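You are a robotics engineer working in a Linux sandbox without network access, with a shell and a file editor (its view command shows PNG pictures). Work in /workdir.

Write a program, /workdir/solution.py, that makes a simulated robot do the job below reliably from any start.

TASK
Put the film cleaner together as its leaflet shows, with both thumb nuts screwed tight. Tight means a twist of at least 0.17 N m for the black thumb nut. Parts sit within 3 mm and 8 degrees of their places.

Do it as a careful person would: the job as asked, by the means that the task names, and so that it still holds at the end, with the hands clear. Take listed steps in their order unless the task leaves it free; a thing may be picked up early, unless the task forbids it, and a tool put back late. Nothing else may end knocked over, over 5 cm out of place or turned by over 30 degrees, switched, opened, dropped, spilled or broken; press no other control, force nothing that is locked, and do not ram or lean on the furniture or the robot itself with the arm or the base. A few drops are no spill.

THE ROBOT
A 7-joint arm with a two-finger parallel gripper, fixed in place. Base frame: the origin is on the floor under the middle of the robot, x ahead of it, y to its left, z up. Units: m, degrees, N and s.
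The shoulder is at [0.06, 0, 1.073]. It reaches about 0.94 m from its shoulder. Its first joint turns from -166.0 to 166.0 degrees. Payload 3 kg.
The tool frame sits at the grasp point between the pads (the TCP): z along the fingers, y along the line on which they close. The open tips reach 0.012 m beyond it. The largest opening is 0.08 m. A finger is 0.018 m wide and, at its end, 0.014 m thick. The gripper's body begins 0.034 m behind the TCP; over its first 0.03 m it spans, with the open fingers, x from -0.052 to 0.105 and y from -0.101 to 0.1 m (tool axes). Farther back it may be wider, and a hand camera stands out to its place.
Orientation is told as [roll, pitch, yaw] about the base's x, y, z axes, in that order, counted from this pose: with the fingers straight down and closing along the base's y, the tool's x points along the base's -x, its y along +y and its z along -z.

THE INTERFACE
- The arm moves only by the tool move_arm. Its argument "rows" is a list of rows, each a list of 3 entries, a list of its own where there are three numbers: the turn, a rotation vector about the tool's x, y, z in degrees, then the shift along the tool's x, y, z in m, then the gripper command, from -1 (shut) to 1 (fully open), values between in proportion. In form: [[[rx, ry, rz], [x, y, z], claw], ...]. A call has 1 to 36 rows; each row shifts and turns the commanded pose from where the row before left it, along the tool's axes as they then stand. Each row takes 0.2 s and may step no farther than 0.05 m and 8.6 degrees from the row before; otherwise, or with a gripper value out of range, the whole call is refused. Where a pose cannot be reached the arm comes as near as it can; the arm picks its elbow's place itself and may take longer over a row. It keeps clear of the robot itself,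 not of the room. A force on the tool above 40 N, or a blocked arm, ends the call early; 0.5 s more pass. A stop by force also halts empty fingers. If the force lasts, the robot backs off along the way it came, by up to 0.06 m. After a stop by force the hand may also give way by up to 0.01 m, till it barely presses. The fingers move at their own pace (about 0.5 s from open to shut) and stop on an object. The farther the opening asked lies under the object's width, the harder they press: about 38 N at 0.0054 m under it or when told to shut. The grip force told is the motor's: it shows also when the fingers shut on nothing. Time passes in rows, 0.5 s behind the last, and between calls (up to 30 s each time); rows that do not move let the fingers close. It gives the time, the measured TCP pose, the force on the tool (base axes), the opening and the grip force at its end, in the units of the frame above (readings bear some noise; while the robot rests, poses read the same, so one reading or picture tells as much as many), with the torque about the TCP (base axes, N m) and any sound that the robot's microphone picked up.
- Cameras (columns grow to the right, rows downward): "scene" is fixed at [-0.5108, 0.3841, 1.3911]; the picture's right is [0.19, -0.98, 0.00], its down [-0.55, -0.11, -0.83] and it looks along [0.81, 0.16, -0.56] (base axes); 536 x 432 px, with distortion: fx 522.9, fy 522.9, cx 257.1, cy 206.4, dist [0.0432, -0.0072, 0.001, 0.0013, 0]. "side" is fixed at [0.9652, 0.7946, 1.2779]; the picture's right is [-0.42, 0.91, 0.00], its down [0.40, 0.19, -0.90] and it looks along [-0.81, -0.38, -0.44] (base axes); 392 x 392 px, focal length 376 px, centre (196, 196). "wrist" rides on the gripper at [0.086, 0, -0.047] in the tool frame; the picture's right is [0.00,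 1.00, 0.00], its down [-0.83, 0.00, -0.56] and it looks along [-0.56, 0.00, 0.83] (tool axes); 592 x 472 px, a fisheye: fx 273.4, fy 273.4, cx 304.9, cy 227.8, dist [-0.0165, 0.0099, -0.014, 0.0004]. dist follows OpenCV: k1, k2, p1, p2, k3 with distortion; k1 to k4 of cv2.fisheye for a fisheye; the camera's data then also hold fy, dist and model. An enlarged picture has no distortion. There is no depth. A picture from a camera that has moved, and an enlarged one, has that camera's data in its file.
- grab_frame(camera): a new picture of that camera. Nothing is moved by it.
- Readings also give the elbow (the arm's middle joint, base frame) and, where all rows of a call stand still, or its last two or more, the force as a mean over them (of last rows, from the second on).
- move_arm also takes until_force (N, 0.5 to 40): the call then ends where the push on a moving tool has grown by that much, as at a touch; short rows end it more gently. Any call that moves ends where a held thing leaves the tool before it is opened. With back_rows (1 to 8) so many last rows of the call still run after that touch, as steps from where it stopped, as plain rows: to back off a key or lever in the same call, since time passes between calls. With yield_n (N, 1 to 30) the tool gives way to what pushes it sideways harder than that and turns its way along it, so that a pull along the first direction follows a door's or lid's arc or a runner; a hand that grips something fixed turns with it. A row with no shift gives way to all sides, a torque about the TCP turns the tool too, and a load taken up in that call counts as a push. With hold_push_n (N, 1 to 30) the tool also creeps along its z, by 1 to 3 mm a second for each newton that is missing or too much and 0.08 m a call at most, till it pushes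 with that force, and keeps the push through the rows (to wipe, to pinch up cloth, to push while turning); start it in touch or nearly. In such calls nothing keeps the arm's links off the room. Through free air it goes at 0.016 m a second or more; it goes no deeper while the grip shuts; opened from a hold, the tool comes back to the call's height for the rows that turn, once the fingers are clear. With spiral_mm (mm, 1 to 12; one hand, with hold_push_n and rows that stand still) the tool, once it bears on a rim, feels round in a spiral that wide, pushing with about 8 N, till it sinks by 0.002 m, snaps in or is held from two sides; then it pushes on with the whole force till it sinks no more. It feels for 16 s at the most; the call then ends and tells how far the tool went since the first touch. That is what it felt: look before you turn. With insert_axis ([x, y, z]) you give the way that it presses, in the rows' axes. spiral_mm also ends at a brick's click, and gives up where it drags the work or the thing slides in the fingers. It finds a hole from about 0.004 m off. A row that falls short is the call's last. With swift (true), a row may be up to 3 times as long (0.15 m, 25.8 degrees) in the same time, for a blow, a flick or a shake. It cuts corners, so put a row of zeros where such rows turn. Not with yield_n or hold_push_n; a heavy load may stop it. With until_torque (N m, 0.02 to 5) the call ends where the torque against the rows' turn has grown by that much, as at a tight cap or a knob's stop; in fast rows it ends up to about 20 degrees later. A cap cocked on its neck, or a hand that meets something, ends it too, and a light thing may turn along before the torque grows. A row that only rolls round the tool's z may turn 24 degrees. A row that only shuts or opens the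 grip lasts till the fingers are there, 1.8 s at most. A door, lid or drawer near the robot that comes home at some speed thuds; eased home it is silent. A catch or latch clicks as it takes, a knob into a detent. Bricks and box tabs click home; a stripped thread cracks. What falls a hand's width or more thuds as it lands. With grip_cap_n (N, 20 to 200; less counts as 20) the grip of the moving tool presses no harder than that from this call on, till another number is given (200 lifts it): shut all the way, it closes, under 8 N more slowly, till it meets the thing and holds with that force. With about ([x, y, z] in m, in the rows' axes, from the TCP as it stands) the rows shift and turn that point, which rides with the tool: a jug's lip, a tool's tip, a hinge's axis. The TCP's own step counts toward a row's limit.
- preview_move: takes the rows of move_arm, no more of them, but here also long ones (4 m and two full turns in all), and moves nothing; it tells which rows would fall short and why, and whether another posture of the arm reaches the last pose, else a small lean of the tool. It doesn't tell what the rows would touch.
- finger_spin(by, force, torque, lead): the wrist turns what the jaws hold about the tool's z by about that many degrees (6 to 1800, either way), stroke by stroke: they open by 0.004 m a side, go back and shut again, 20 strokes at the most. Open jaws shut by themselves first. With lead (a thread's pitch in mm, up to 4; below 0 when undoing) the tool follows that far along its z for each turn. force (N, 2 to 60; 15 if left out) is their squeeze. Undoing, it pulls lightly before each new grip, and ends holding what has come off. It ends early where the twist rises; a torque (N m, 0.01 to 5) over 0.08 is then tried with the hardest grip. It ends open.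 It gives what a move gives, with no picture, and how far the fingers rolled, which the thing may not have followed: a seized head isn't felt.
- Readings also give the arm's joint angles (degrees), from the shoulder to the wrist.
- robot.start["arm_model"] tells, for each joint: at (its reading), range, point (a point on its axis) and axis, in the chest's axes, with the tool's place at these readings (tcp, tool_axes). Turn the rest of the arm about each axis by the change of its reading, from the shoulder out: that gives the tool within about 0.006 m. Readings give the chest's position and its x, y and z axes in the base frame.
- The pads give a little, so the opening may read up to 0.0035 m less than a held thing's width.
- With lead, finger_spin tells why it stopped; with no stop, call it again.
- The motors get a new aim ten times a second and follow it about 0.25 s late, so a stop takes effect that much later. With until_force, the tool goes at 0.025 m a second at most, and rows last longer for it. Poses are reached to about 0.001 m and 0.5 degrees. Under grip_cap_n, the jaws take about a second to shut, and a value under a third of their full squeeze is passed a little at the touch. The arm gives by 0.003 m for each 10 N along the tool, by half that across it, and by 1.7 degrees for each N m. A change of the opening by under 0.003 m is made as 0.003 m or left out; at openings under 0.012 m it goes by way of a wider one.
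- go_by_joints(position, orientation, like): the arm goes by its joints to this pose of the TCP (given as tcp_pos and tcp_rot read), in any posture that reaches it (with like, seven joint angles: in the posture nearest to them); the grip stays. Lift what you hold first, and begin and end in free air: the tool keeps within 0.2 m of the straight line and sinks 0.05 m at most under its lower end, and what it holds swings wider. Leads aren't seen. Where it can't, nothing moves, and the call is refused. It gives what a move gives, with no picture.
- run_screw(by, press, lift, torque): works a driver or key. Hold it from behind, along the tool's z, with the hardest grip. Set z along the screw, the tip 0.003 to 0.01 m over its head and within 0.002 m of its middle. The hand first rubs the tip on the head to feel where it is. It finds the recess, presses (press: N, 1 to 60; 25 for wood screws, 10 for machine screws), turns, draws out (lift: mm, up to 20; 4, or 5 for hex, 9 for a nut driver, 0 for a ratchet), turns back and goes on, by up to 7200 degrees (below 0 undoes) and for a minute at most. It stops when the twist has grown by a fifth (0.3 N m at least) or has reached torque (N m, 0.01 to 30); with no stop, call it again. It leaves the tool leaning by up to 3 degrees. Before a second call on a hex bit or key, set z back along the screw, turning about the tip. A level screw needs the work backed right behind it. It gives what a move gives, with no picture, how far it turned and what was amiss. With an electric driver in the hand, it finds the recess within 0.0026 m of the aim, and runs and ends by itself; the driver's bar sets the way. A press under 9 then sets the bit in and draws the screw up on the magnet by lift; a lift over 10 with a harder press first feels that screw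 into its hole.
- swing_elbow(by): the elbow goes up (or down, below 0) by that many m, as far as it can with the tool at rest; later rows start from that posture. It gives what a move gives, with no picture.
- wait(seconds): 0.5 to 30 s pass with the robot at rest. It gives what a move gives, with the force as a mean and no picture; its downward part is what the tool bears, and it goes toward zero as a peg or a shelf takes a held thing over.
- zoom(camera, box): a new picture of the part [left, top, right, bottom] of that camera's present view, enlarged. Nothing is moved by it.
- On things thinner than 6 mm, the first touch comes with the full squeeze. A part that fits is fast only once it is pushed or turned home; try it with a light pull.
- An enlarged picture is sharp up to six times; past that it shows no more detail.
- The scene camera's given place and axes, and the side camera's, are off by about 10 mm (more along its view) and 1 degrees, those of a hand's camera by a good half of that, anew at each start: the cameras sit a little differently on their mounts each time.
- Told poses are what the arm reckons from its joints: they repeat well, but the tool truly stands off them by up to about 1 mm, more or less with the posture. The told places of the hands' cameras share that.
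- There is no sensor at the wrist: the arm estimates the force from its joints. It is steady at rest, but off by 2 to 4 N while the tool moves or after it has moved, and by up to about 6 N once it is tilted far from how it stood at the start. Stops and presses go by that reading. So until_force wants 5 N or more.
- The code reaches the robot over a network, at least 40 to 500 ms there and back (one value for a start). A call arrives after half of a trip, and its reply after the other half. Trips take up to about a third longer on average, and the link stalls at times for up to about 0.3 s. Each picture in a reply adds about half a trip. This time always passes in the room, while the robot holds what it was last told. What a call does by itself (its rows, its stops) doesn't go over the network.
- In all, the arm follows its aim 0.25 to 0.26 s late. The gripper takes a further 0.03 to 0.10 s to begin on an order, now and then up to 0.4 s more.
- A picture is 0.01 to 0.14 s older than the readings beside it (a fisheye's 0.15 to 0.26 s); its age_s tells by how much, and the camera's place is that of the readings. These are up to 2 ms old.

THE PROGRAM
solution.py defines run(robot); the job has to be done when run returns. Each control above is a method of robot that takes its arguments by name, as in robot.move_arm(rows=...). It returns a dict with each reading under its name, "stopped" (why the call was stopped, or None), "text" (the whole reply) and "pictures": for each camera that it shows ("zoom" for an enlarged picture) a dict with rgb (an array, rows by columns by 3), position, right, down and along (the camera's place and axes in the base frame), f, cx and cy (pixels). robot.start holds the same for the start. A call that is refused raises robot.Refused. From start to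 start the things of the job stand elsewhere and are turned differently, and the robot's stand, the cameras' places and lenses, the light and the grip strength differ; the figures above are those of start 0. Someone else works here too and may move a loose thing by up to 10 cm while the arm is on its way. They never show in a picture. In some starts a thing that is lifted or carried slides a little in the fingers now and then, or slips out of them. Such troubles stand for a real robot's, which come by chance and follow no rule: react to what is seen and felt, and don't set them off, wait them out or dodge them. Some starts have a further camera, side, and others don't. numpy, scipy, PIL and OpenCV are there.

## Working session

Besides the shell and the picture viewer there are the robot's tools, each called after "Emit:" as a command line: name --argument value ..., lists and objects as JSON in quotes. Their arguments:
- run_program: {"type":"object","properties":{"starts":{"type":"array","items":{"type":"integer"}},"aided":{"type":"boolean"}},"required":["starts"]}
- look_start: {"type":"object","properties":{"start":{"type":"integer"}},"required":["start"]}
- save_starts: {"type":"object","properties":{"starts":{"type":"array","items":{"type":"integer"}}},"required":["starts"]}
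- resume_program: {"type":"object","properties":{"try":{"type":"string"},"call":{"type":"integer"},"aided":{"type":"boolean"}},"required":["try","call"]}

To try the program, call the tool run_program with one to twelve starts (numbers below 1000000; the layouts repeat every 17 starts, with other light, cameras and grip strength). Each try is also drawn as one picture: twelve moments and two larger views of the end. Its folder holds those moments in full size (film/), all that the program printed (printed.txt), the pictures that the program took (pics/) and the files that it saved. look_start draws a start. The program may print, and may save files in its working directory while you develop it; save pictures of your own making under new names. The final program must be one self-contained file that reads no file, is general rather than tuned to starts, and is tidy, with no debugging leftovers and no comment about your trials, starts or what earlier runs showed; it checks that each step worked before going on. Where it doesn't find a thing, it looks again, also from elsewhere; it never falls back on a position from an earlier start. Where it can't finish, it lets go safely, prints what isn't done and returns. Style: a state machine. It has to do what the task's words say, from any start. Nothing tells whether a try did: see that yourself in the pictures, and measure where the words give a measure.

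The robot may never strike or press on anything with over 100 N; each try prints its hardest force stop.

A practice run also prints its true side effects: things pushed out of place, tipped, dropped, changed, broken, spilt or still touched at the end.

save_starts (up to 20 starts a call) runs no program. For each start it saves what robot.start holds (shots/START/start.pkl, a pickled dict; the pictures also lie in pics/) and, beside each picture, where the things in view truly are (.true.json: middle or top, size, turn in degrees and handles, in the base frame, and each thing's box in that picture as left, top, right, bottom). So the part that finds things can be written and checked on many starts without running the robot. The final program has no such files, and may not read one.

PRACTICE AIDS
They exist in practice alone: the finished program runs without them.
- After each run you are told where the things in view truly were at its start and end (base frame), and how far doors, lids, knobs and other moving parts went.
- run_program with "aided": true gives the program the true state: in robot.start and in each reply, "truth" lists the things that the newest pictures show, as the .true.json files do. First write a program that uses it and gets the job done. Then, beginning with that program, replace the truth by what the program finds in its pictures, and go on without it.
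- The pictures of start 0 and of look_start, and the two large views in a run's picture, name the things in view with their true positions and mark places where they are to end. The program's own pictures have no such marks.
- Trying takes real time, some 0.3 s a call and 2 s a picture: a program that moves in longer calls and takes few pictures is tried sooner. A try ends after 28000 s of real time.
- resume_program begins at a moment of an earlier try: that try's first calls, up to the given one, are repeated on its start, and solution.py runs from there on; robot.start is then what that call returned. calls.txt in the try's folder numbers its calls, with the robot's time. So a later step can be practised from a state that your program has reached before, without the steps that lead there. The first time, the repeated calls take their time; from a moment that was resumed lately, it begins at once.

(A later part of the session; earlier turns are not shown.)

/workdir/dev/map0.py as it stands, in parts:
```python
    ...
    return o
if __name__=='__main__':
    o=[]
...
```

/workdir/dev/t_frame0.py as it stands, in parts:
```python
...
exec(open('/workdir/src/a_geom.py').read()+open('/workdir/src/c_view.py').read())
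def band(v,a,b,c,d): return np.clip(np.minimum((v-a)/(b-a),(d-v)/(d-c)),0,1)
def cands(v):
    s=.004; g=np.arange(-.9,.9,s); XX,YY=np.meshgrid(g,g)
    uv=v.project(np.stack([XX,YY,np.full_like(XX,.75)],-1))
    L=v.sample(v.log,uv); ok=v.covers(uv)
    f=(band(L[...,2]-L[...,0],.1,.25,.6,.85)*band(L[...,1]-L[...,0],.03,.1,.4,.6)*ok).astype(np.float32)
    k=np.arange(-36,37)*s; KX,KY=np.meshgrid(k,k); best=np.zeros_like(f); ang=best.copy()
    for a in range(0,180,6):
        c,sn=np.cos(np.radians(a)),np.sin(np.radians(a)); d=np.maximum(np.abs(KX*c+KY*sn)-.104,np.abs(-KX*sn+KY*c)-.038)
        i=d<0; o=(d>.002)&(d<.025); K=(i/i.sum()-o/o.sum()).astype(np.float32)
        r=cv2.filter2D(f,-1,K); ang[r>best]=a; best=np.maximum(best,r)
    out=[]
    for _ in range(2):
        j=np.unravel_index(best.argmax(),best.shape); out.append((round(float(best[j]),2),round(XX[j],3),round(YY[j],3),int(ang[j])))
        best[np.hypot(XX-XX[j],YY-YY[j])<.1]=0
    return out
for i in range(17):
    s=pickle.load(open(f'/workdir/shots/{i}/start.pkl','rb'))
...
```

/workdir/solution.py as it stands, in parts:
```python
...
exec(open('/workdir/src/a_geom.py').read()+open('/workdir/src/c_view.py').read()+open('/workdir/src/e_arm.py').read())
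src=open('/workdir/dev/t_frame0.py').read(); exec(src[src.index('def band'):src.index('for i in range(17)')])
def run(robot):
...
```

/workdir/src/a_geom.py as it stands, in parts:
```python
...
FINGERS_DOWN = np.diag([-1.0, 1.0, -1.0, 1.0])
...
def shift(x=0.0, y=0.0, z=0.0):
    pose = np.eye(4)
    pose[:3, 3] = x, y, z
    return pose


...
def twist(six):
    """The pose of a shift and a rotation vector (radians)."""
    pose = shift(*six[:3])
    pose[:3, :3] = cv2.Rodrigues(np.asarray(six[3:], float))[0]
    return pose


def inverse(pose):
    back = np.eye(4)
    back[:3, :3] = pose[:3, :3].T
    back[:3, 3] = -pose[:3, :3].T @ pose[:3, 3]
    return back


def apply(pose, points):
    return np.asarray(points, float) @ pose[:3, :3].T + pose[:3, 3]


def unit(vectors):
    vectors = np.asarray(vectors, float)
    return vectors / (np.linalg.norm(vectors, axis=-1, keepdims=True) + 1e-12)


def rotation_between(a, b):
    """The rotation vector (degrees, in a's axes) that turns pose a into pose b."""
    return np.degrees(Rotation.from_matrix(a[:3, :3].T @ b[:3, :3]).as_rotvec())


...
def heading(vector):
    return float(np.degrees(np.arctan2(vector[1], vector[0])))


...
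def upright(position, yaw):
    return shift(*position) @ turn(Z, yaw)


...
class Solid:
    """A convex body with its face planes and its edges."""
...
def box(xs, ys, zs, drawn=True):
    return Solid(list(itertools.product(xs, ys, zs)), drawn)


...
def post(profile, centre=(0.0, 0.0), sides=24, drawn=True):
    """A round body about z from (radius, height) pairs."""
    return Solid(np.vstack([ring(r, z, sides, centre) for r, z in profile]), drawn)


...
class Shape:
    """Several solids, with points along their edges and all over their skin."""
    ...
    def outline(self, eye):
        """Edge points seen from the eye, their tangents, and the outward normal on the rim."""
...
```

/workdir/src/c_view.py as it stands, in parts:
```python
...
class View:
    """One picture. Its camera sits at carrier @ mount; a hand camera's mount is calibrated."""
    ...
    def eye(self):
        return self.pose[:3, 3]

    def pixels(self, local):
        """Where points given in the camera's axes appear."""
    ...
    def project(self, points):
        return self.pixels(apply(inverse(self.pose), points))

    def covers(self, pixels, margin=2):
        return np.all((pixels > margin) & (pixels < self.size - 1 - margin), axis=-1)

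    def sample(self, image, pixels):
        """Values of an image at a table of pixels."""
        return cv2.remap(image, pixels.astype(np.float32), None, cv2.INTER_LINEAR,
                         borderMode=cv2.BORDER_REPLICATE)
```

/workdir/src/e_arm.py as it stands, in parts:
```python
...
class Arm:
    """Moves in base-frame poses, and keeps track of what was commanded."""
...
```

```bash
cd /workdir
cat > src/b_models.py <<'EOF'

# ---------------------------------------------------------------- the kit and the hand

STUD_X, STUD_TOP, PILLAR_TOP = 0.088, 0.147, 0.1296
UPRIGHT_X, UPRIGHT_TOP, SLOT_FLOOR = 0.062, 0.1155, 0.027
BASE_TOP = 0.010


def frame_shape(d=None):
    d = d or dict(bx=.104,by=.038,bz=.010,xi=.057,xo=.067,yo=.024,yi=.0043,zc=.1125,zt=.1155,c=.002,xs=.088,rp=.007,zp=.1296,rs=.003,zs=.147,zf=.027)
    g=type('g',(),d)
    solids = [box((-g.bx, g.bx), (-g.by, g.by), (0.0, g.bz))]
    for end in (-1, 1):
        xs = (end * g.xi, end * g.xo)
        for side in (-1, 1):
            stem = itertools.product(xs, (side * g.yi, side * g.yo), (g.bz, g.zc))
            tip = itertools.product((end * (g.xi+g.c), end * (g.xo-g.c)), (side * (g.yi+g.c), side * g.yo), (g.zt,))
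            solids.append(Solid([*stem, *tip]))
        solids.append(box(xs, (-0.005, 0.005), (g.bz, g.zf), drawn=False))
        centre = (end * g.xs, 0.0)
        solids.append(post([(g.rp, g.bz), (g.rp, g.zp)], centre))
        solids.append(post([(g.rs, g.zp), (g.rs, g.zs-.0015), (g.rs-.001, g.zs)], centre, 16))
    return Shape(solids)


FRAME = frame_shape()

EOF
cat > src/d_fit.py <<'EOF'

# ---------------------------------------------------------------- matching shapes to edges

class Trace:
    """The edge points of a shape as they should appear in one view."""

    def __init__(self, view, shape, in_camera, hidden=None):
        self.view = view
        points, tangents, outward = shape.outline(inverse(in_camera)[:3, 3])
        local = apply(in_camera, points)
        keep = view.covers(view.pixels(local), 4) & (local[:, 2] > 0.01)
        if hidden is not None and keep.any():
            keep[keep] = ~hidden(view, apply(view.pose, local[keep]))
        self.share = keep.mean() if len(keep) else 0.0
        self.points, local = points[keep], local[keep]
        self.pixels = view.pixels(local)
        along = view.pixels(apply(in_camera, self.points + 1e-3 * tangents[keep])) - self.pixels
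        out = view.pixels(apply(in_camera, self.points + 1e-3 * outward[keep])) - self.pixels
        self.along = unit(along)
        self.normals = self.along[:, ::-1] * [1, -1]
        self.normals *= np.where(np.sum(out * self.normals, axis=1) < 0, -1, 1)[:, None]
        self.rim = outward[keep].any(axis=1)
        self.scale = view.f / np.linalg.norm(local, axis=1)
        self.length = np.minimum(np.linalg.norm(along, axis=1) * 1e3 / self.scale, 1.0)

    def profile(self, image, offsets):
        """The image across each edge point, at these offsets in pixels."""
        across = self.pixels[:, None] + offsets[..., None] * self.normals[:, None]
        return sum(self.view.sample(image, across + k * self.along[:, None]) for k in (-1, 0, 1)) / 3

    def search(self, reach, colour=None):
        """The offset to the likeliest edge within reach, and how clear that edge is (0 to 1)."""
        span = np.maximum(reach * self.scale, 2.0)
        steps = np.linspace(-1.4, 1.4, 29)
        offsets = span[:, None] * steps
        half = np.maximum(0.1 * span, 0.7)[:, None]
        step = self.profile(self.view.rgb, offsets + half) - self.profile(self.view.rgb, offsets - half)
        level = self.profile(self.view.rgb, offsets).mean(axis=(1, 2))[:, None] + 30
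        strength = np.linalg.norm(step, axis=2) / level
        if colour is not None:
            member = self.view.member(colour)
            inside = self.profile(member, offsets - half - 1)
            drop = inside - self.profile(member, offsets + half + 1)
            strength *= np.where(self.rim[:, None], np.clip(2 * drop, 0.05, 1), 0.5 * inside)
        middle = strength[:, 1:-1]
        peak = (middle >= strength[:, :-2]) & (middle >= strength[:, 2:])
        best = np.argmax(np.sqrt(middle) * peak * np.exp(-steps[1:-1] ** 2), axis=1) + 1
        rows = np.arange(len(best))
        before, top, after = (strength[rows, best + k] for k in (-1, 0, 1))
        fine = np.clip(0.5 * (before - after) / np.minimum(before - 2 * top + after, -1e-9), -1, 1)
        clear = np.clip((top - 0.02) / 0.08, 0, 1) * peak[rows, best - 1]
        return span * (steps[best] + 0.1 * fine), clear, span


def fit(sightings, spread, reaches, hidden=None, colour=None):
    """Finds the small changes that bring shapes onto the edges in their pictures.

    A sighting is (view, shape, place), where place(changes) is the shape's pose in the camera.
    The spread tells how large each change may be expected to be. Also returns the share of the
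    visible outline that lies on an edge.
    """
    spread = np.asarray(spread, float)
    changes, support = np.zeros(len(spread)), 0.0
    for reach in reaches:
        terms, matched, total = [], 0.0, 1e-9
        for view, shape, place in sightings:
            trace = Trace(view, shape, place(changes), hidden)
            if len(trace.points) < 5:
                continue
            offset, clear, span = trace.search(reach, colour)
            slopes = [np.sum((view.pixels(apply(place(changes + 1e-5 * e), trace.points))
                              - trace.pixels) * trace.normals, axis=1) / 1e-5
                      for e in np.eye(len(spread))]
            terms.append(np.c_[offset / span, clear * trace.length,
                               np.transpose(slopes) / span[:, None]])
            counted = trace.length * (trace.rim if colour else 1.0)
            matched += np.sum(counted * clear * (np.abs(offset) < 0.75 * span))
            total += counted.sum()
        if not terms:
            return changes, 0.0
        terms = np.vstack(terms)
        offset, clear, slopes = terms[:, 0], terms[:, 1], terms[:, 2:]
        step = np.zeros(len(spread))
        for width in (1.0, 0.6, 0.4, 0.3):
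            weight = clear / (1 + ((offset - slopes @ step) / width) ** 2) ** 2
            step = np.linalg.solve(slopes.T * weight @ slopes + np.diag(spread ** -2.0),
                                   slopes.T @ (weight * offset) - changes / spread ** 2)
        changes, support = changes + step, matched / total
    return changes, support

EOF
cat > dev/data.py <<'EOF'
import pickle,glob,sys,time
for _f in sorted(glob.glob('/workdir/src/*.py')): exec(compile(open(_f).read(),_f,'exec'))
np.set_printoptions(precision=4,suppress=True,linewidth=170)
def load(i):
    f=glob.glob(f'/workdir/runs/00[78]_start{i}/data.pkl')
    return pickle.load(open(f[0],'rb')) if f else None
def campose(p):
    T=np.eye(4); T[:3]=np.c_[p['right'],p['down'],p['along'],p['position']]; T[:3,:3]=Rotation.from_matrix(T[:3,:3]).as_matrix(); return T
def toolpose(r):
    T=shift(*r['tcp_pos']); T[:3,:3]=Rotation.from_euler('xyz',r['tcp_rot'],degrees=True).as_matrix(); return T@FINGERS_DOWN
def draw(v,items,sc=1,hidden=None):
    im=cv2.resize(np.clip(v.rgb,0,255).astype(np.uint8)[...,::-1],None,fx=sc,fy=sc,interpolation=cv2.INTER_CUBIC).copy()
    for shape,pose in items:
        t=Trace(v,shape,inverse(v.pose)@pose,hidden)
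        for p,r in zip(t.pixels,t.rim):
            q=np.round((p+.5)*sc-.5).astype(int); cv2.rectangle(im,tuple(map(int,q)),tuple(map(int,q+(sc>1))),(0,255,0) if r else (255,0,255),-1)
    return im
def mont(ims,n,f='/workdir/pics/a.png',sc=1):
    h=max(i.shape[0] for i in ims); w=max(i.shape[1] for i in ims); W=np.zeros((h*((len(ims)+n-1)//n),w*n,3),np.uint8)
    for j,i in enumerate(ims): W[j//n*h:j//n*h+i.shape[0],j%n*w:j%n*w+i.shape[1]]=i
    cv2.imwrite(f,W if sc==1 else cv2.resize(W,None,fx=sc,fy=sc,interpolation=cv2.INTER_AREA))
EOF
cat > dev/t_cal0.py <<'EOF'
exec(open('/workdir/dev/data.py').read())
src=open('/workdir/dev/t_frame0.py').read(); exec(src[src.index('def band'):src.index('for i in range(17)')].replace('s=.004; g=np.arange(-.9,.9,s); XX,YY=np.meshgrid(g,g)','s=.002; g=np.arange(-.25,.25,s); XX,YY=np.meshgrid(g+B[0,3],g+B[1,3])').replace('-36,37','-72,73').replace('range(0,180,6)','(np.arange(-9,10,1.5)+heading(B[:,0]))'))
Ms=[]
for i in range(17):
    d=load(i)
    if d: Ms+=[inverse(toolpose(e['reading']))@campose(e['pic']) for e in d['D']]
TM=np.mean(Ms,0); TM[:3,:3]=Rotation.from_matrix(TM[:3,:3]).as_matrix(); print(TM.round(5),np.std(Ms,0)[:3].max(0))
out={}
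for i in range(17):
    d=load(i)
    if not d: continue
    mount=TM.copy(); V={e['tag']:View(e['pic'],mount,TM,e['gap']) for e in d['D']}; B=d['B']
    _,x,y,yaw=cands(V['s0'])[0]; F=upright([x,y,.74],yaw)
    def go(tags,reaches,sp):
        global F
        S=[(V[t],FRAME,lambda c,v=V[t]: inverse(v.carrier@mount@twist(c[:6]))@F@twist([*c[6:9],0,0,c[9]])) for t in tags]
        c,s=fit(S,sp,reaches); mount[:]=mount@twist(c[:6]); F=F@twist([*c[6:9],0,0,c[9]]); return round(s,2)
    t0=time.time()
    s=[go(['s0','s2','c0','c1','c2'],[.012,.012,.008,.008,.006,.004,.004,.003,.002],[.003]*3+[.006]*3+[.01,.01,.002,.03]),
       go(['s0','s1','s2','c0z','c1z','c2z'],[.003,.002,.002,.001,.001,.0007,.0007],[.003]*3+[.01]*3+[.01,.01,.005,.03])]
    D=inverse(TM)@mount
    print(i,s,F[:3,3],round(heading(F[:,0]),2),(D[:3,3]*1000).round(1),rotation_between(TM,mount).round(2),round(time.time()-t0,1))
    out[i]=(mount,F)
    if i==0: mont([draw(V[t],[(FRAME,F)]) for t in('c0z','c1z','c2z')],3)
pickle.dump((TM,out),open('/workdir/dev/cal.pkl','wb'))
EOF
python3 dev/t_cal0.py
```

```text
[[ 0.0001 -0.8269 -0.5624  0.0857]
 [ 1.      0.      0.0001  0.    ]
 [-0.0001 -0.5624  0.8269 -0.0476]
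 [ 0.      0.      0.      1.    ]] [0.0013 0.0012 0.0012 0.0008]
0 [np.float64(0.83), np.float64(0.81)] [0.0983 0.5608 0.7416] 0.16 [-0.6 -0.9  0.4] [-0.42  0.25  0.43] 1.1
1 [np.float64(0.86), np.float64(0.83)] [0.2999 0.4606 0.7421] 0.11 [-1.9 -1.3  8.5] [0.44 0.3  0.34] 1.3
2 [np.float64(0.85), np.float64(0.82)] [ 0.324  -0.4685  0.7426] -135.12 [-1.4  0.8  8.3] [-0.14 -0.29  0.06] 1.2
3 [np.float64(0.83), np.float64(0.82)] [0.0994 0.4587 0.7409] 0.02 [-4.2  1.9  6.3] [-0.1  -0.06  0.36] 1.2
4 [np.float64(0.76), np.float64(0.73)] [0.2005 0.459  0.7395] -0.04 [ 1.1 -3.3 -4.3] [-0.43 -0.11 -0.18] 1.3
5 [np.float64(0.83), np.float64(0.8)] [0.2538 0.5387 0.7408] -44.96 [2.  0.3 3.6] [ 0.55  0.01 -0.71] 1.2
6 [np.float64(0.81), np.float64(0.79)] [0.0988 0.6116 0.7417] 0.1 [ 1.7  0.1 -5.7] [-0.2  -0.26 -0.62] 1.2
7 [np.float64(0.87), np.float64(0.84)] [0.1507 0.5107 0.7417] 0.04 [ 3.7 -1.8 11.9] [-0.18  0.14  0.09] 1.3
8 [np.float64(0.79), np.float64(0.76)] [0.5005 0.2187 0.7418] -44.81 [  6.3   1.8 -10.7] [-0.09  0.01 -0.49] 1.2
9 [np.float64(0.76), np.float64(0.76)] [0.3241 0.467  0.7426] -44.79 [-1.  -2.4  4.1] [ 0.61  0.07 -0.25] 1.3
10 [np.float64(0.79), np.float64(0.75)] [0.1499 0.5611 0.7404] -0.06 [ 3.1  5.  -2.5] [-0.21 -0.03 -0.44] 1.3
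11 [np.float64(0.82), np.float64(0.79)] [0.0493 0.4606 0.7405] -0.04 [-4.9 -5.1  5.7] [ 0.19  0.65 -0.36] 1.2
13 [np.float64(0.85), np.float64(0.83)] [0.4668 0.3264 0.744 ] -44.84 [-1.5  0.8 -9.4] [-0.08 -0.12 -0.52] 1.2
14 [np.float64(0.82), np.float64(0.81)] [0.1004 0.5608 0.7411] 0.0 [-5.1 -1.4 -3.5] [-0.06 -0.08 -0.46] 1.3
15 [np.float64(0.8), np.float64(0.78)] [0.0991 0.5609 0.7406] -0.0 [-6.8 -1.5 -0.9] [0.1  0.44 0.49] 1.3
16 [np.float64(0.81), np.float64(0.8)] [0.1013 0.5107 0.7414] 0.02 [7.9 1.6 0.1] [-0.15 -0.68 -0.41] 1.3
```

View /workdir/pics/a.png

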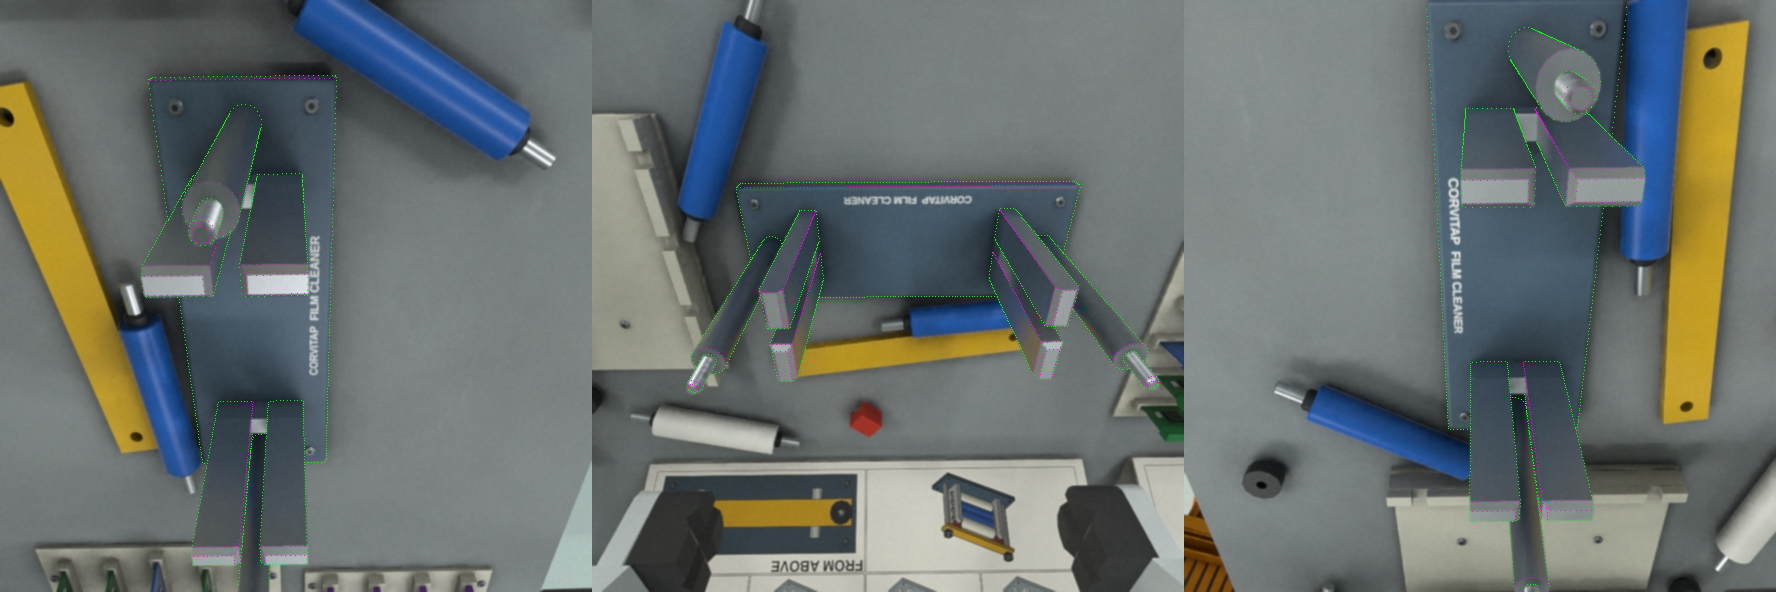

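```bash
cd /workdir; cat > dev/t_cal1.py <<'EOF'
exec(open('/workdir/dev/data.py').read())
TM,out=pickle.load(open('/workdir/dev/cal.pkl','rb'))
d0=dict(bx=.104,by=.038,bz=.010,xi=.057,xo=.067,yo=.024,yi=.0043,zc=.1125,zt=.1155,c=.002,xs=.088,rp=.007,zp=.1296,rs=.003,zs=.147,zf=.027)
VS={}
for i in out:
    d=load(i); VS[i]={e['tag']:View(e['pic'],out[i][0],TM,e['gap']) for e in d['D']}
def cost(sh):
    tot=0;n=0
    for i in list(out)[::2]:
        for t in('c0z','c1z','c2z'):
            v=VS[i][t]; tr=Trace(v,sh,inverse(v.pose)@out[i][1]); o,c,s=tr.search(.001)
            w=c*tr.length; tot+=np.sum(w*np.exp(-(o/tr.scale/.0004)**2)); n+=w.sum()
    return tot/n
for it in range(3):
    sh=frame_shape(d0)
    for i in out:
        mount,F=out[i]; dz=.74-F[2,3]; F[2,3]=.74; mount[2,3]-=dz
        S=[(VS[i][t],sh,lambda c,v=VS[i][t]: inverse(v.carrier@mount@twist(c[:6]))@F@twist([*c[6:8],0,0,0,c[8]])) for t in['s0','s2','c0z','c1z','c2z']]
        c,s=fit(S,[.003]*3+[.01]*3+[.01,.01,.03],[.002,.001,.001,.0007]); mount[:]=mount@twist(c[:6]); F[:]=F@twist([*c[6:8],0,0,0,c[8]])
    if it==2: break
    c0=cost(sh)
    for k in d0:
        h=.0003; a,b=[cost(frame_shape({**d0,k:d0[k]+e})) for e in(-h,h)]; m=cost(frame_shape(d0))
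        d0[k]+=float(np.clip(.5*h*(a-b)/min(a-2*m+b,-1e-6),-.0005,.0005))
    print(round(c0,3),{k:round(v*1000,2) for k,v in d0.items()})
pickle.dump((TM,out),open('/workdir/dev/cal1.pkl','wb'))
for i in out: print(i,out[i][1][:2,3],round(heading(out[i][1][:,0]),2),end='; ')
mont([cv2.resize(np.clip(VS[0][t].rgb,0,255).astype(np.uint8)[...,::-1],None,fx=1.5,fy=1.5) for t in('f0','f1')],2)
EOF
python3 dev/t_cal1.py
```

```text
0.669 {'bx': 103.93, 'by': 37.51, 'bz': 10.25, 'xi': 57.02, 'xo': 67.06, 'yo': 24.02, 'yi': 4.34, 'zc': 112.5, 'zt': 115.44, 'c': 2.01, 'xs': 88.04, 'rp': 6.97, 'zp': 130.1, 'rs': 2.95, 'zs': 147.5, 'zf': 26.85}
0.705 {'bx': 103.82, 'by': 37.58, 'bz': 10.45, 'xi': 57.0, 'xo': 67.07, 'yo': 24.0, 'yi': 4.34, 'zc': 112.51, 'zt': 115.43, 'c': 2.02, 'xs': 88.06, 'rp': 6.96, 'zp': 130.01, 'rs': 2.97, 'zs': 148.0, 'zf': 27.0}
0 [0.0983 0.5608] 0.06; 1 [0.2998 0.4606] -0.09; 2 [ 0.3238 -0.4681] -135.48; 3 [0.0994 0.4588] -0.09; 4 [0.2005 0.459 ] -0.04; 5 [0.2539 0.5387] -44.84; 6 [0.0988 0.6115] 0.14; 7 [0.1507 0.5107] -0.09; 8 [0.5005 0.2187] -44.93; 9 [0.3241 0.4671] -44.87; 10 [0.1499 0.5611] -0.01; 11 [0.0493 0.4605] -0.06; 13 [0.4668 0.3264] -45.1; 14 [0.1004 0.5608] -0.02; 15 [0.0991 0.5608] 0.14; 16 [0.1013 0.5106] -0.0; 
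```

View /workdir/pics/a.png

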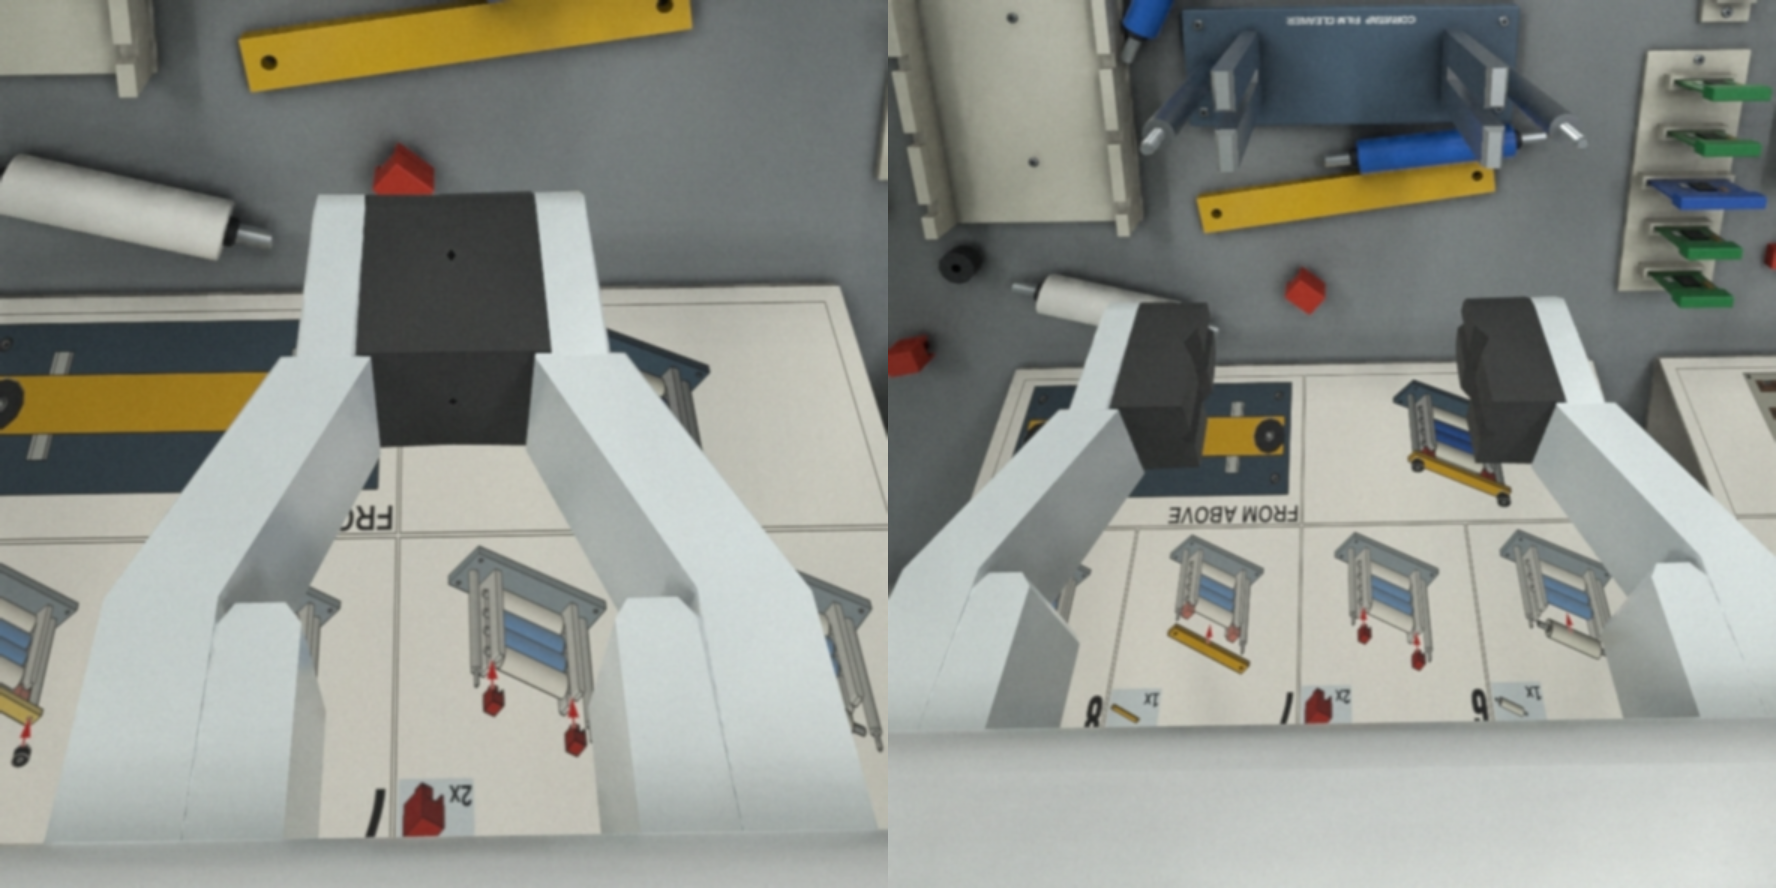

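```bash
cd /workdir; cat > dev/t_cal2.py <<'EOF'
exec(open('/workdir/dev/data.py').read())
from scipy.optimize import least_squares
TM,out=pickle.load(open('/workdir/dev/cal1.pkl','rb'))
VS={i:{e['tag']:View(e['pic'],out[i][0],TM,e['gap']) for e in load(i)['D']} for i in out}
P=dict(A=[(366,195),(535,192),(1139,303),(1531,297)],B=[(356,355),(551,353),(1111,407),(1565,402)],C=[(370,356),(536,354),(1118,410),(1558,404)],D=[(380,447),(527,444),(1144,468),(1532,463)],
E=[(315,198),(584,194),(1106,306),(1564,300)],F=[(297,356),(609,354),(1070,409),(1604,403)],G=[(281,358),(626,354),(1058,410),(1615,404)],H=[(104,600),(808,590),(897,579)],I=[(218,600),(696,590),(976,576),(1700,565)])
Q={}
for k,L in P.items():
    def res(x):
        r=[]
        for j,uv in enumerate(L):
            v=VS[0]['f0' if j<2 else 'f1']; s=(-1,1)[j%2]
            r+=list(v.pixels(apply(inverse(v.mount),[x[0],s*(x[1]+v.gap/2),x[2]]))-((np.array(uv)-[888*(j//2),0]+.5)/1.5-.5))
        return r
    s=least_squares(res,[.009,.01,0],x_scale=.001); Q[k]=s.x; print(k,(s.x*1000).round(2),np.round(s.fun,1))
print([VS[i]['f0'].gap for i in out],[VS[i]['f1'].gap for i in out])
pickle.dump(Q,open('/workdir/dev/fq.pkl','wb'))
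EOF
python3 dev/t_cal2.py
```

```text
A [12.72  7.91  6.48] [-1.9 -0.2 -2.   0.5 -1.  -0.7 -0.8  0.3]
B [12.3   7.87 -7.99] [-2.3 -0.1 -2.5 -0.3 -2.   0.5 -1.7  0.2]
C [13.31  6.6  -8.64] [-1.9  0.3 -2.   0.3 -1.9 -0.7 -1.7 -0.2]
D [-3.28  6.63 -8.36] [-2.1 -0.4 -2.3  0.4 -1.8  0.  -1.6  0.1]
E [12.48 12.6   6.32] [-1.3  0.2 -1.4  0.9 -1.  -1.1 -0.8 -0.5]
F [12.85 12.49 -8.37] [-2.   0.6 -2.1 -0.6 -1.4  0.1 -1.2 -0.1]
G [13.05 13.76 -8.56] [-2.3  0.2 -2.4  0.1 -1.1  0.1 -0.8 -0.4]
H [ 15.76  22.26 -24.81] [-1.6  1.4 -1.7  1.9 -0.2 -5. ]
I [ 14.51  15.38 -24.48] [-2.2  0.7 -2.3  3.2 -0.6 -3.4 -0.4 -2.5]
[0.0, 0.0, 0.0, 0.0, 0.0, 0.0, 0.0, 0.0, 0.0, 0.0, 0.0, 0.0, 0.0, 0.0, 0.0, 0.0] [0.04, 0.04, 0.0399, 0.04, 0.04, 0.04, 0.04, 0.0401, 0.04, 0.0399, 0.0399, 0.0399, 0.04, 0.0401, 0.04, 0.0399]
```

```bash
cd /workdir; python3 - <<'EOF'
s=open('src/b_models.py').read()
i=s.index('STUD_X'); 
s=s[:i]+'''STUD_X, STUD_TOP, PILLAR_TOP = 0.088, 0.148, 0.130
UPRIGHT_X, UPRIGHT_TOP, SLOT_FLOOR = 0.062, 0.1155, 0.027
BASE_TOP = 0.010


def frame_shape():
    """The frame, from the bench top under its middle; x runs from upright to upright."""
    solids = [box((-0.104, 0.104), (-0.0376, 0.0376), (0.0, BASE_TOP))]
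    for end in (-1, 1):
        xs = (end * 0.057, end * 0.067)
        for side in (-1, 1):
            stem = itertools.product(xs, (side * 0.00435, side * 0.024), (BASE_TOP, 0.1125))
            tip = itertools.product((end * 0.059, end * 0.065), (side * 0.00635, side * 0.024),
                                    (UPRIGHT_TOP,))
            solids.append(Solid([*stem, *tip]))
        centre = (end * STUD_X, 0.0)
        solids += [box(xs, (-0.005, 0.005), (BASE_TOP, SLOT_FLOOR), drawn=False),
                   post([(0.007, BASE_TOP), (0.007, PILLAR_TOP)], centre),
                   post([(0.003, PILLAR_TOP), (0.003, STUD_TOP - 0.002), (0.002, STUD_TOP)], centre, 16)]
    return Shape(solids)


FRAME = frame_shape()

'''
open('src/b_models.py','w').write(s)
EOF
cat > dev/t_cal3.py <<'EOF'
exec(open('/workdir/dev/data.py').read())
TM,out=pickle.load(open('/workdir/dev/cal1.pkl','rb')); Q=pickle.load(open('/workdir/dev/fq.pkl','rb'))
VS={i:{e['tag']:View(e['pic'],out[i][0],TM,e['gap']) for e in load(i)['D']} for i in out}
eye=out[0][0][:3,3]
for k in Q: Q[k]=eye+(Q[k]+[0,.02,0]-eye)*1.04-[0,.02,0]
Q['T']=Q['A']*[1,0,1]+[0,.002,0]; Q['U']=Q['D']*[1,0,1]+[0,.001,0]
LN=['AB','CD','TA','EF','GH','UD']
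class Lines:
    def __init__(s,segs):
        s.p=np.vstack([np.linspace(a,b,14)[1:-1] for a,b in segs]); s.t=np.repeat([unit(b-a) for a,b in segs],12,0)
    def outline(s,eye): return s.p,s.t,s.t*0
def lines(gap,seg): return Lines([[(p+[0,gap/2,0])*[1,sg,1] for p in ab] for ab in seg for sg in(-1,1)])
SEG=np.array([[Q[a],Q[b]] for a,b in LN])
for it in range(4):
    for n in range(len(SEG)):
        ab=SEG[n]; t=unit(ab[1]-ab[0]); u=unit(np.cross(t,[.3,.2,.9] if abs(t[2])<.7 else X)); w=np.cross(t,u); mid=ab.mean(0)
        sh=Lines([ab-mid]); S=[]
        def pl(c): return shift(*mid)@twist([*(c[0]*u+c[1]*w),*(c[2]*u+c[3]*w)])
        for i in out:
            for tg in('f1','s1','c0'):
                v=VS[i][tg]
                for sg in(-1,1): S.append((v,sh,lambda c,v=v,sg=sg: inverse(v.mount)@np.diag([1,sg,1,1.])@shift(0,v.gap/2)@pl(c)))
        c,s=fit(S,[.003,.003,.03,.03],[.002,.0015,.001] if it==0 else [.001,.0007]); SEG[n]=apply(pl(c),ab-mid)
        if it==3: print(LN[n],(SEG[n]*1000).round(2).tolist(),round(s,2))
    dz=[]
    for i in out:
        mount,F=out[i]
        S=[(VS[i][t],FRAME,lambda c,v=VS[i][t]: inverse(v.carrier@mount@twist(c[:6]))@F@twist([*c[6:9],0,0,c[9]])) for t in['s0','s2','c0z','c1z','c2z']]
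        if it>0: S+=[(VS[i]['f1'],lines(.04,SEG),lambda c: inverse(mount@twist(c[:6])))]*8
        c,s=fit(S,[.003]*3+[.01]*3+[.01,.01,.003 if it else 1e-5,.03],[.002,.001,.001,.0007]); mount[:]=mount@twist(c[:6]); F[:]=F@twist([*c[6:9],0,0,c[9]])
        dz.append(F[2,3]-.74)
    print((np.array(dz)*1000).round(1),np.mean(dz))
pickle.dump((TM,out,SEG),open('/workdir/dev/cal3.pkl','wb'))
mont([draw(VS[i]['f1'],[(lines(.04,SEG),VS[i]['f1'].carrier)])[150:500] for i in(0,7,8,9,13,16)],3)
EOF
python3 dev/t_cal3.py
```

```text
[ 0.  0.  0.  0. -0.  0.  0.  0.  0.  0.  0. -0.  0.  0.  0.  0.] 1.2887694565699714e-07
[-0.2  0.1  0.6  0.1 -0.2 -0.1  0.9  0.   0.   0.2 -0.1 -0.2  0.2 -0.3  0.2  0.3] 8.799329874343426e-05
[-0.2  0.1  0.5  0.1 -0.2 -0.1  0.9  0.  -0.   0.2 -0.2 -0.2  0.1 -0.3  0.2  0.3] 7.419694694080214e-05
AB [[8.9, 9.35, 8.56], [8.87, 9.44, -6.5]] 1.0
CD [[10.4, 7.99, -6.39], [-6.86, 8.03, -6.31]] 1.0
TA [[6.31, 2.0, 11.09], [6.36, 9.05, 11.16]] 1.0
EF [[8.88, 14.27, 8.35], [9.11, 14.26, -6.93]] 0.95
GH [[8.85, 16.11, -6.81], [11.16, 25.1, -23.71]] 0.81
UD [[-8.77, 1.0, -5.81], [-8.83, 7.71, -5.95]] 0.97
[-0.2  0.1  0.5  0.1 -0.2 -0.1  0.9  0.  -0.   0.2 -0.2 -0.2  0.1 -0.4  0.1  0.3] 6.385832782403872e-05
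```

View /workdir/pics/a.png

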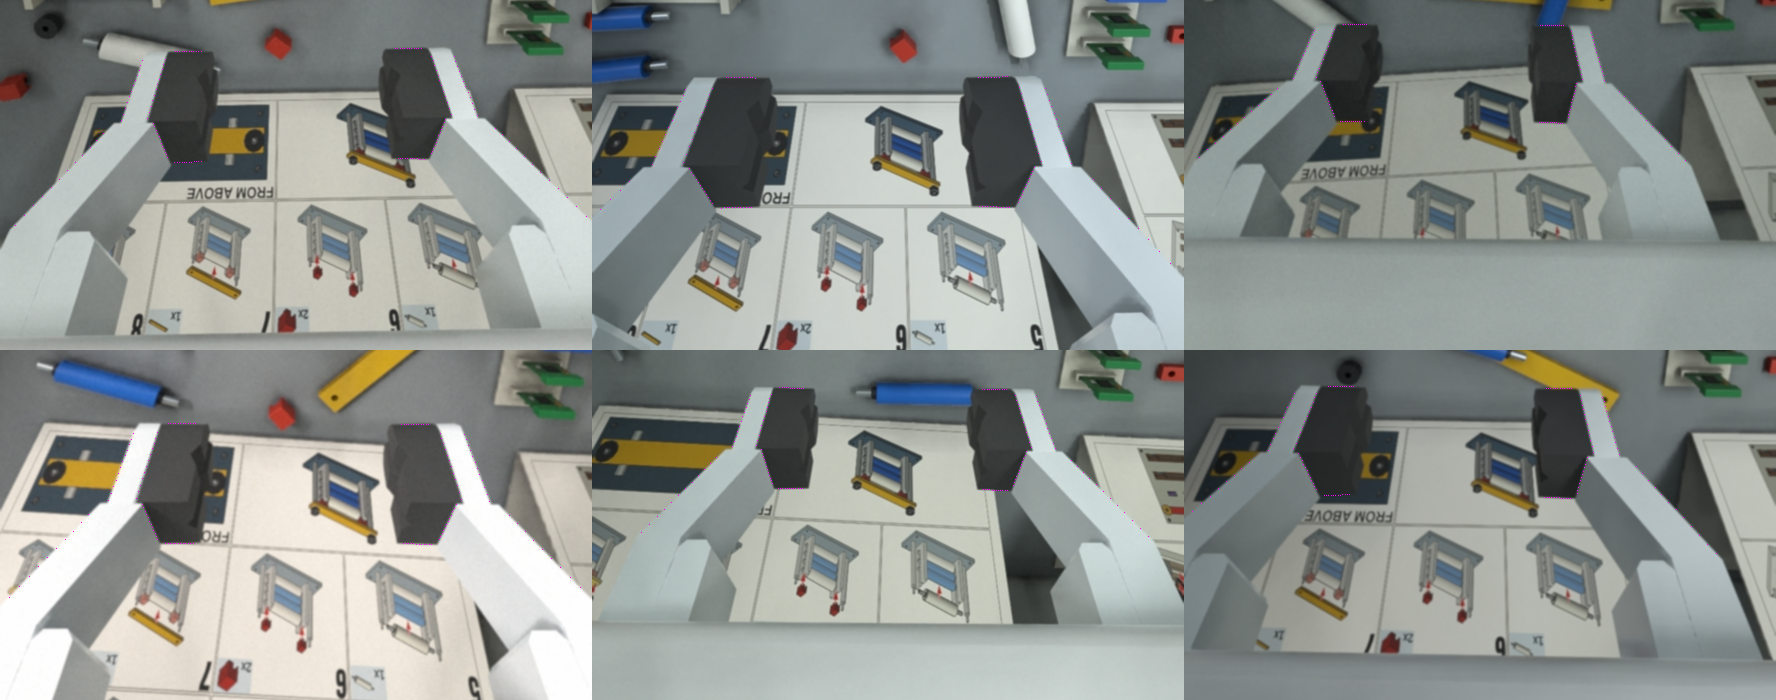

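```bash
cd /workdir
cat > dev/t_map.py <<'EOF'
exec(open('/workdir/dev/data.py').read())
import json
TM,out,SEG=pickle.load(open('/workdir/dev/cal3.pkl','rb'))
def rect(v,F,x0,x1,y0,y1,z,s,g=.02):
    XX,YY=np.meshgrid(np.arange(x0,x1,s),np.arange(y1,y0,-s))
    o=v.sample(v.rgb,v.project(apply(F,np.stack([XX,YY,np.full_like(XX,z)],-1))))
    o=np.clip(o[...,::-1]*1.15,0,255).astype(np.uint8).copy()
    for x in np.arange(np.ceil(x0/g)*g,x1,g):
        u=int(round((x-x0)/s)); cv2.putText(o,'%d'%round(x*1000),(u-8,10),0,.33,(0,0,255))
        for y in np.arange(np.ceil(y0/g)*g,y1,g):
            w=int(round((y1-y)/s)); cv2.circle(o,(u,w),1,(0,0,255),-1); cv2.putText(o,'%d'%round(y*1000),(0,w+3),0,.33,(0,0,255))
    return o
def fview(run,name,i,gap=.08):
    p=json.load(open(f'/workdir/runs/{run}/pics/{name}.json')); p['rgb']=cv2.imread(f'/workdir/runs/{run}/pics/{name}.png')[...,::-1]
    return View(p,out[i][0],TM,gap)
def ray(v,uv):
    d=np.r_[(np.array(uv)-v.centre)/v.f,1]
    if v.lens=='fisheye':
        td=np.hypot(*d[:2]); t=td
        for _ in range(10): t=td/np.polyval([*v.dist[::-1],1],t*t)
        d=np.r_[np.sin(t)*d[:2]/td,np.cos(t)]
    return v.pose[:3,:3]@unit(d)
def tri(obs,F=np.eye(4)):
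    A=np.zeros((3,3));b=np.zeros(3)
    for v,uv in obs:
        d=ray(v,uv);M=np.eye(3)-np.outer(d,d);A+=M;b+=M@v.eye
    return (apply(inverse(F),np.linalg.solve(A,b))*1000).round(1)
def onz(v,uv,z,F):
    d=ray(v,uv); return (apply(inverse(F),v.eye+d*(F[2,3]+z-v.eye[2])/d[2])*1000).round(1)
if __name__=='__main__':
    V={e['tag']:View(e['pic'],out[0][0],TM,e['gap']) for e in load(0)['D']}; F=out[0][1]
    mont([rect(V['s1'],F,.12,.44,-.13,.17,0,.0005),rect(V['s2'],F,.12,.44,-.13,.17,0.024,.0005),rect(V['c1'],F,-.36,-.12,-.20,.20,0.003,.000667)],3)
EOF
python3 dev/t_map.py
```

```text
(no output)
```

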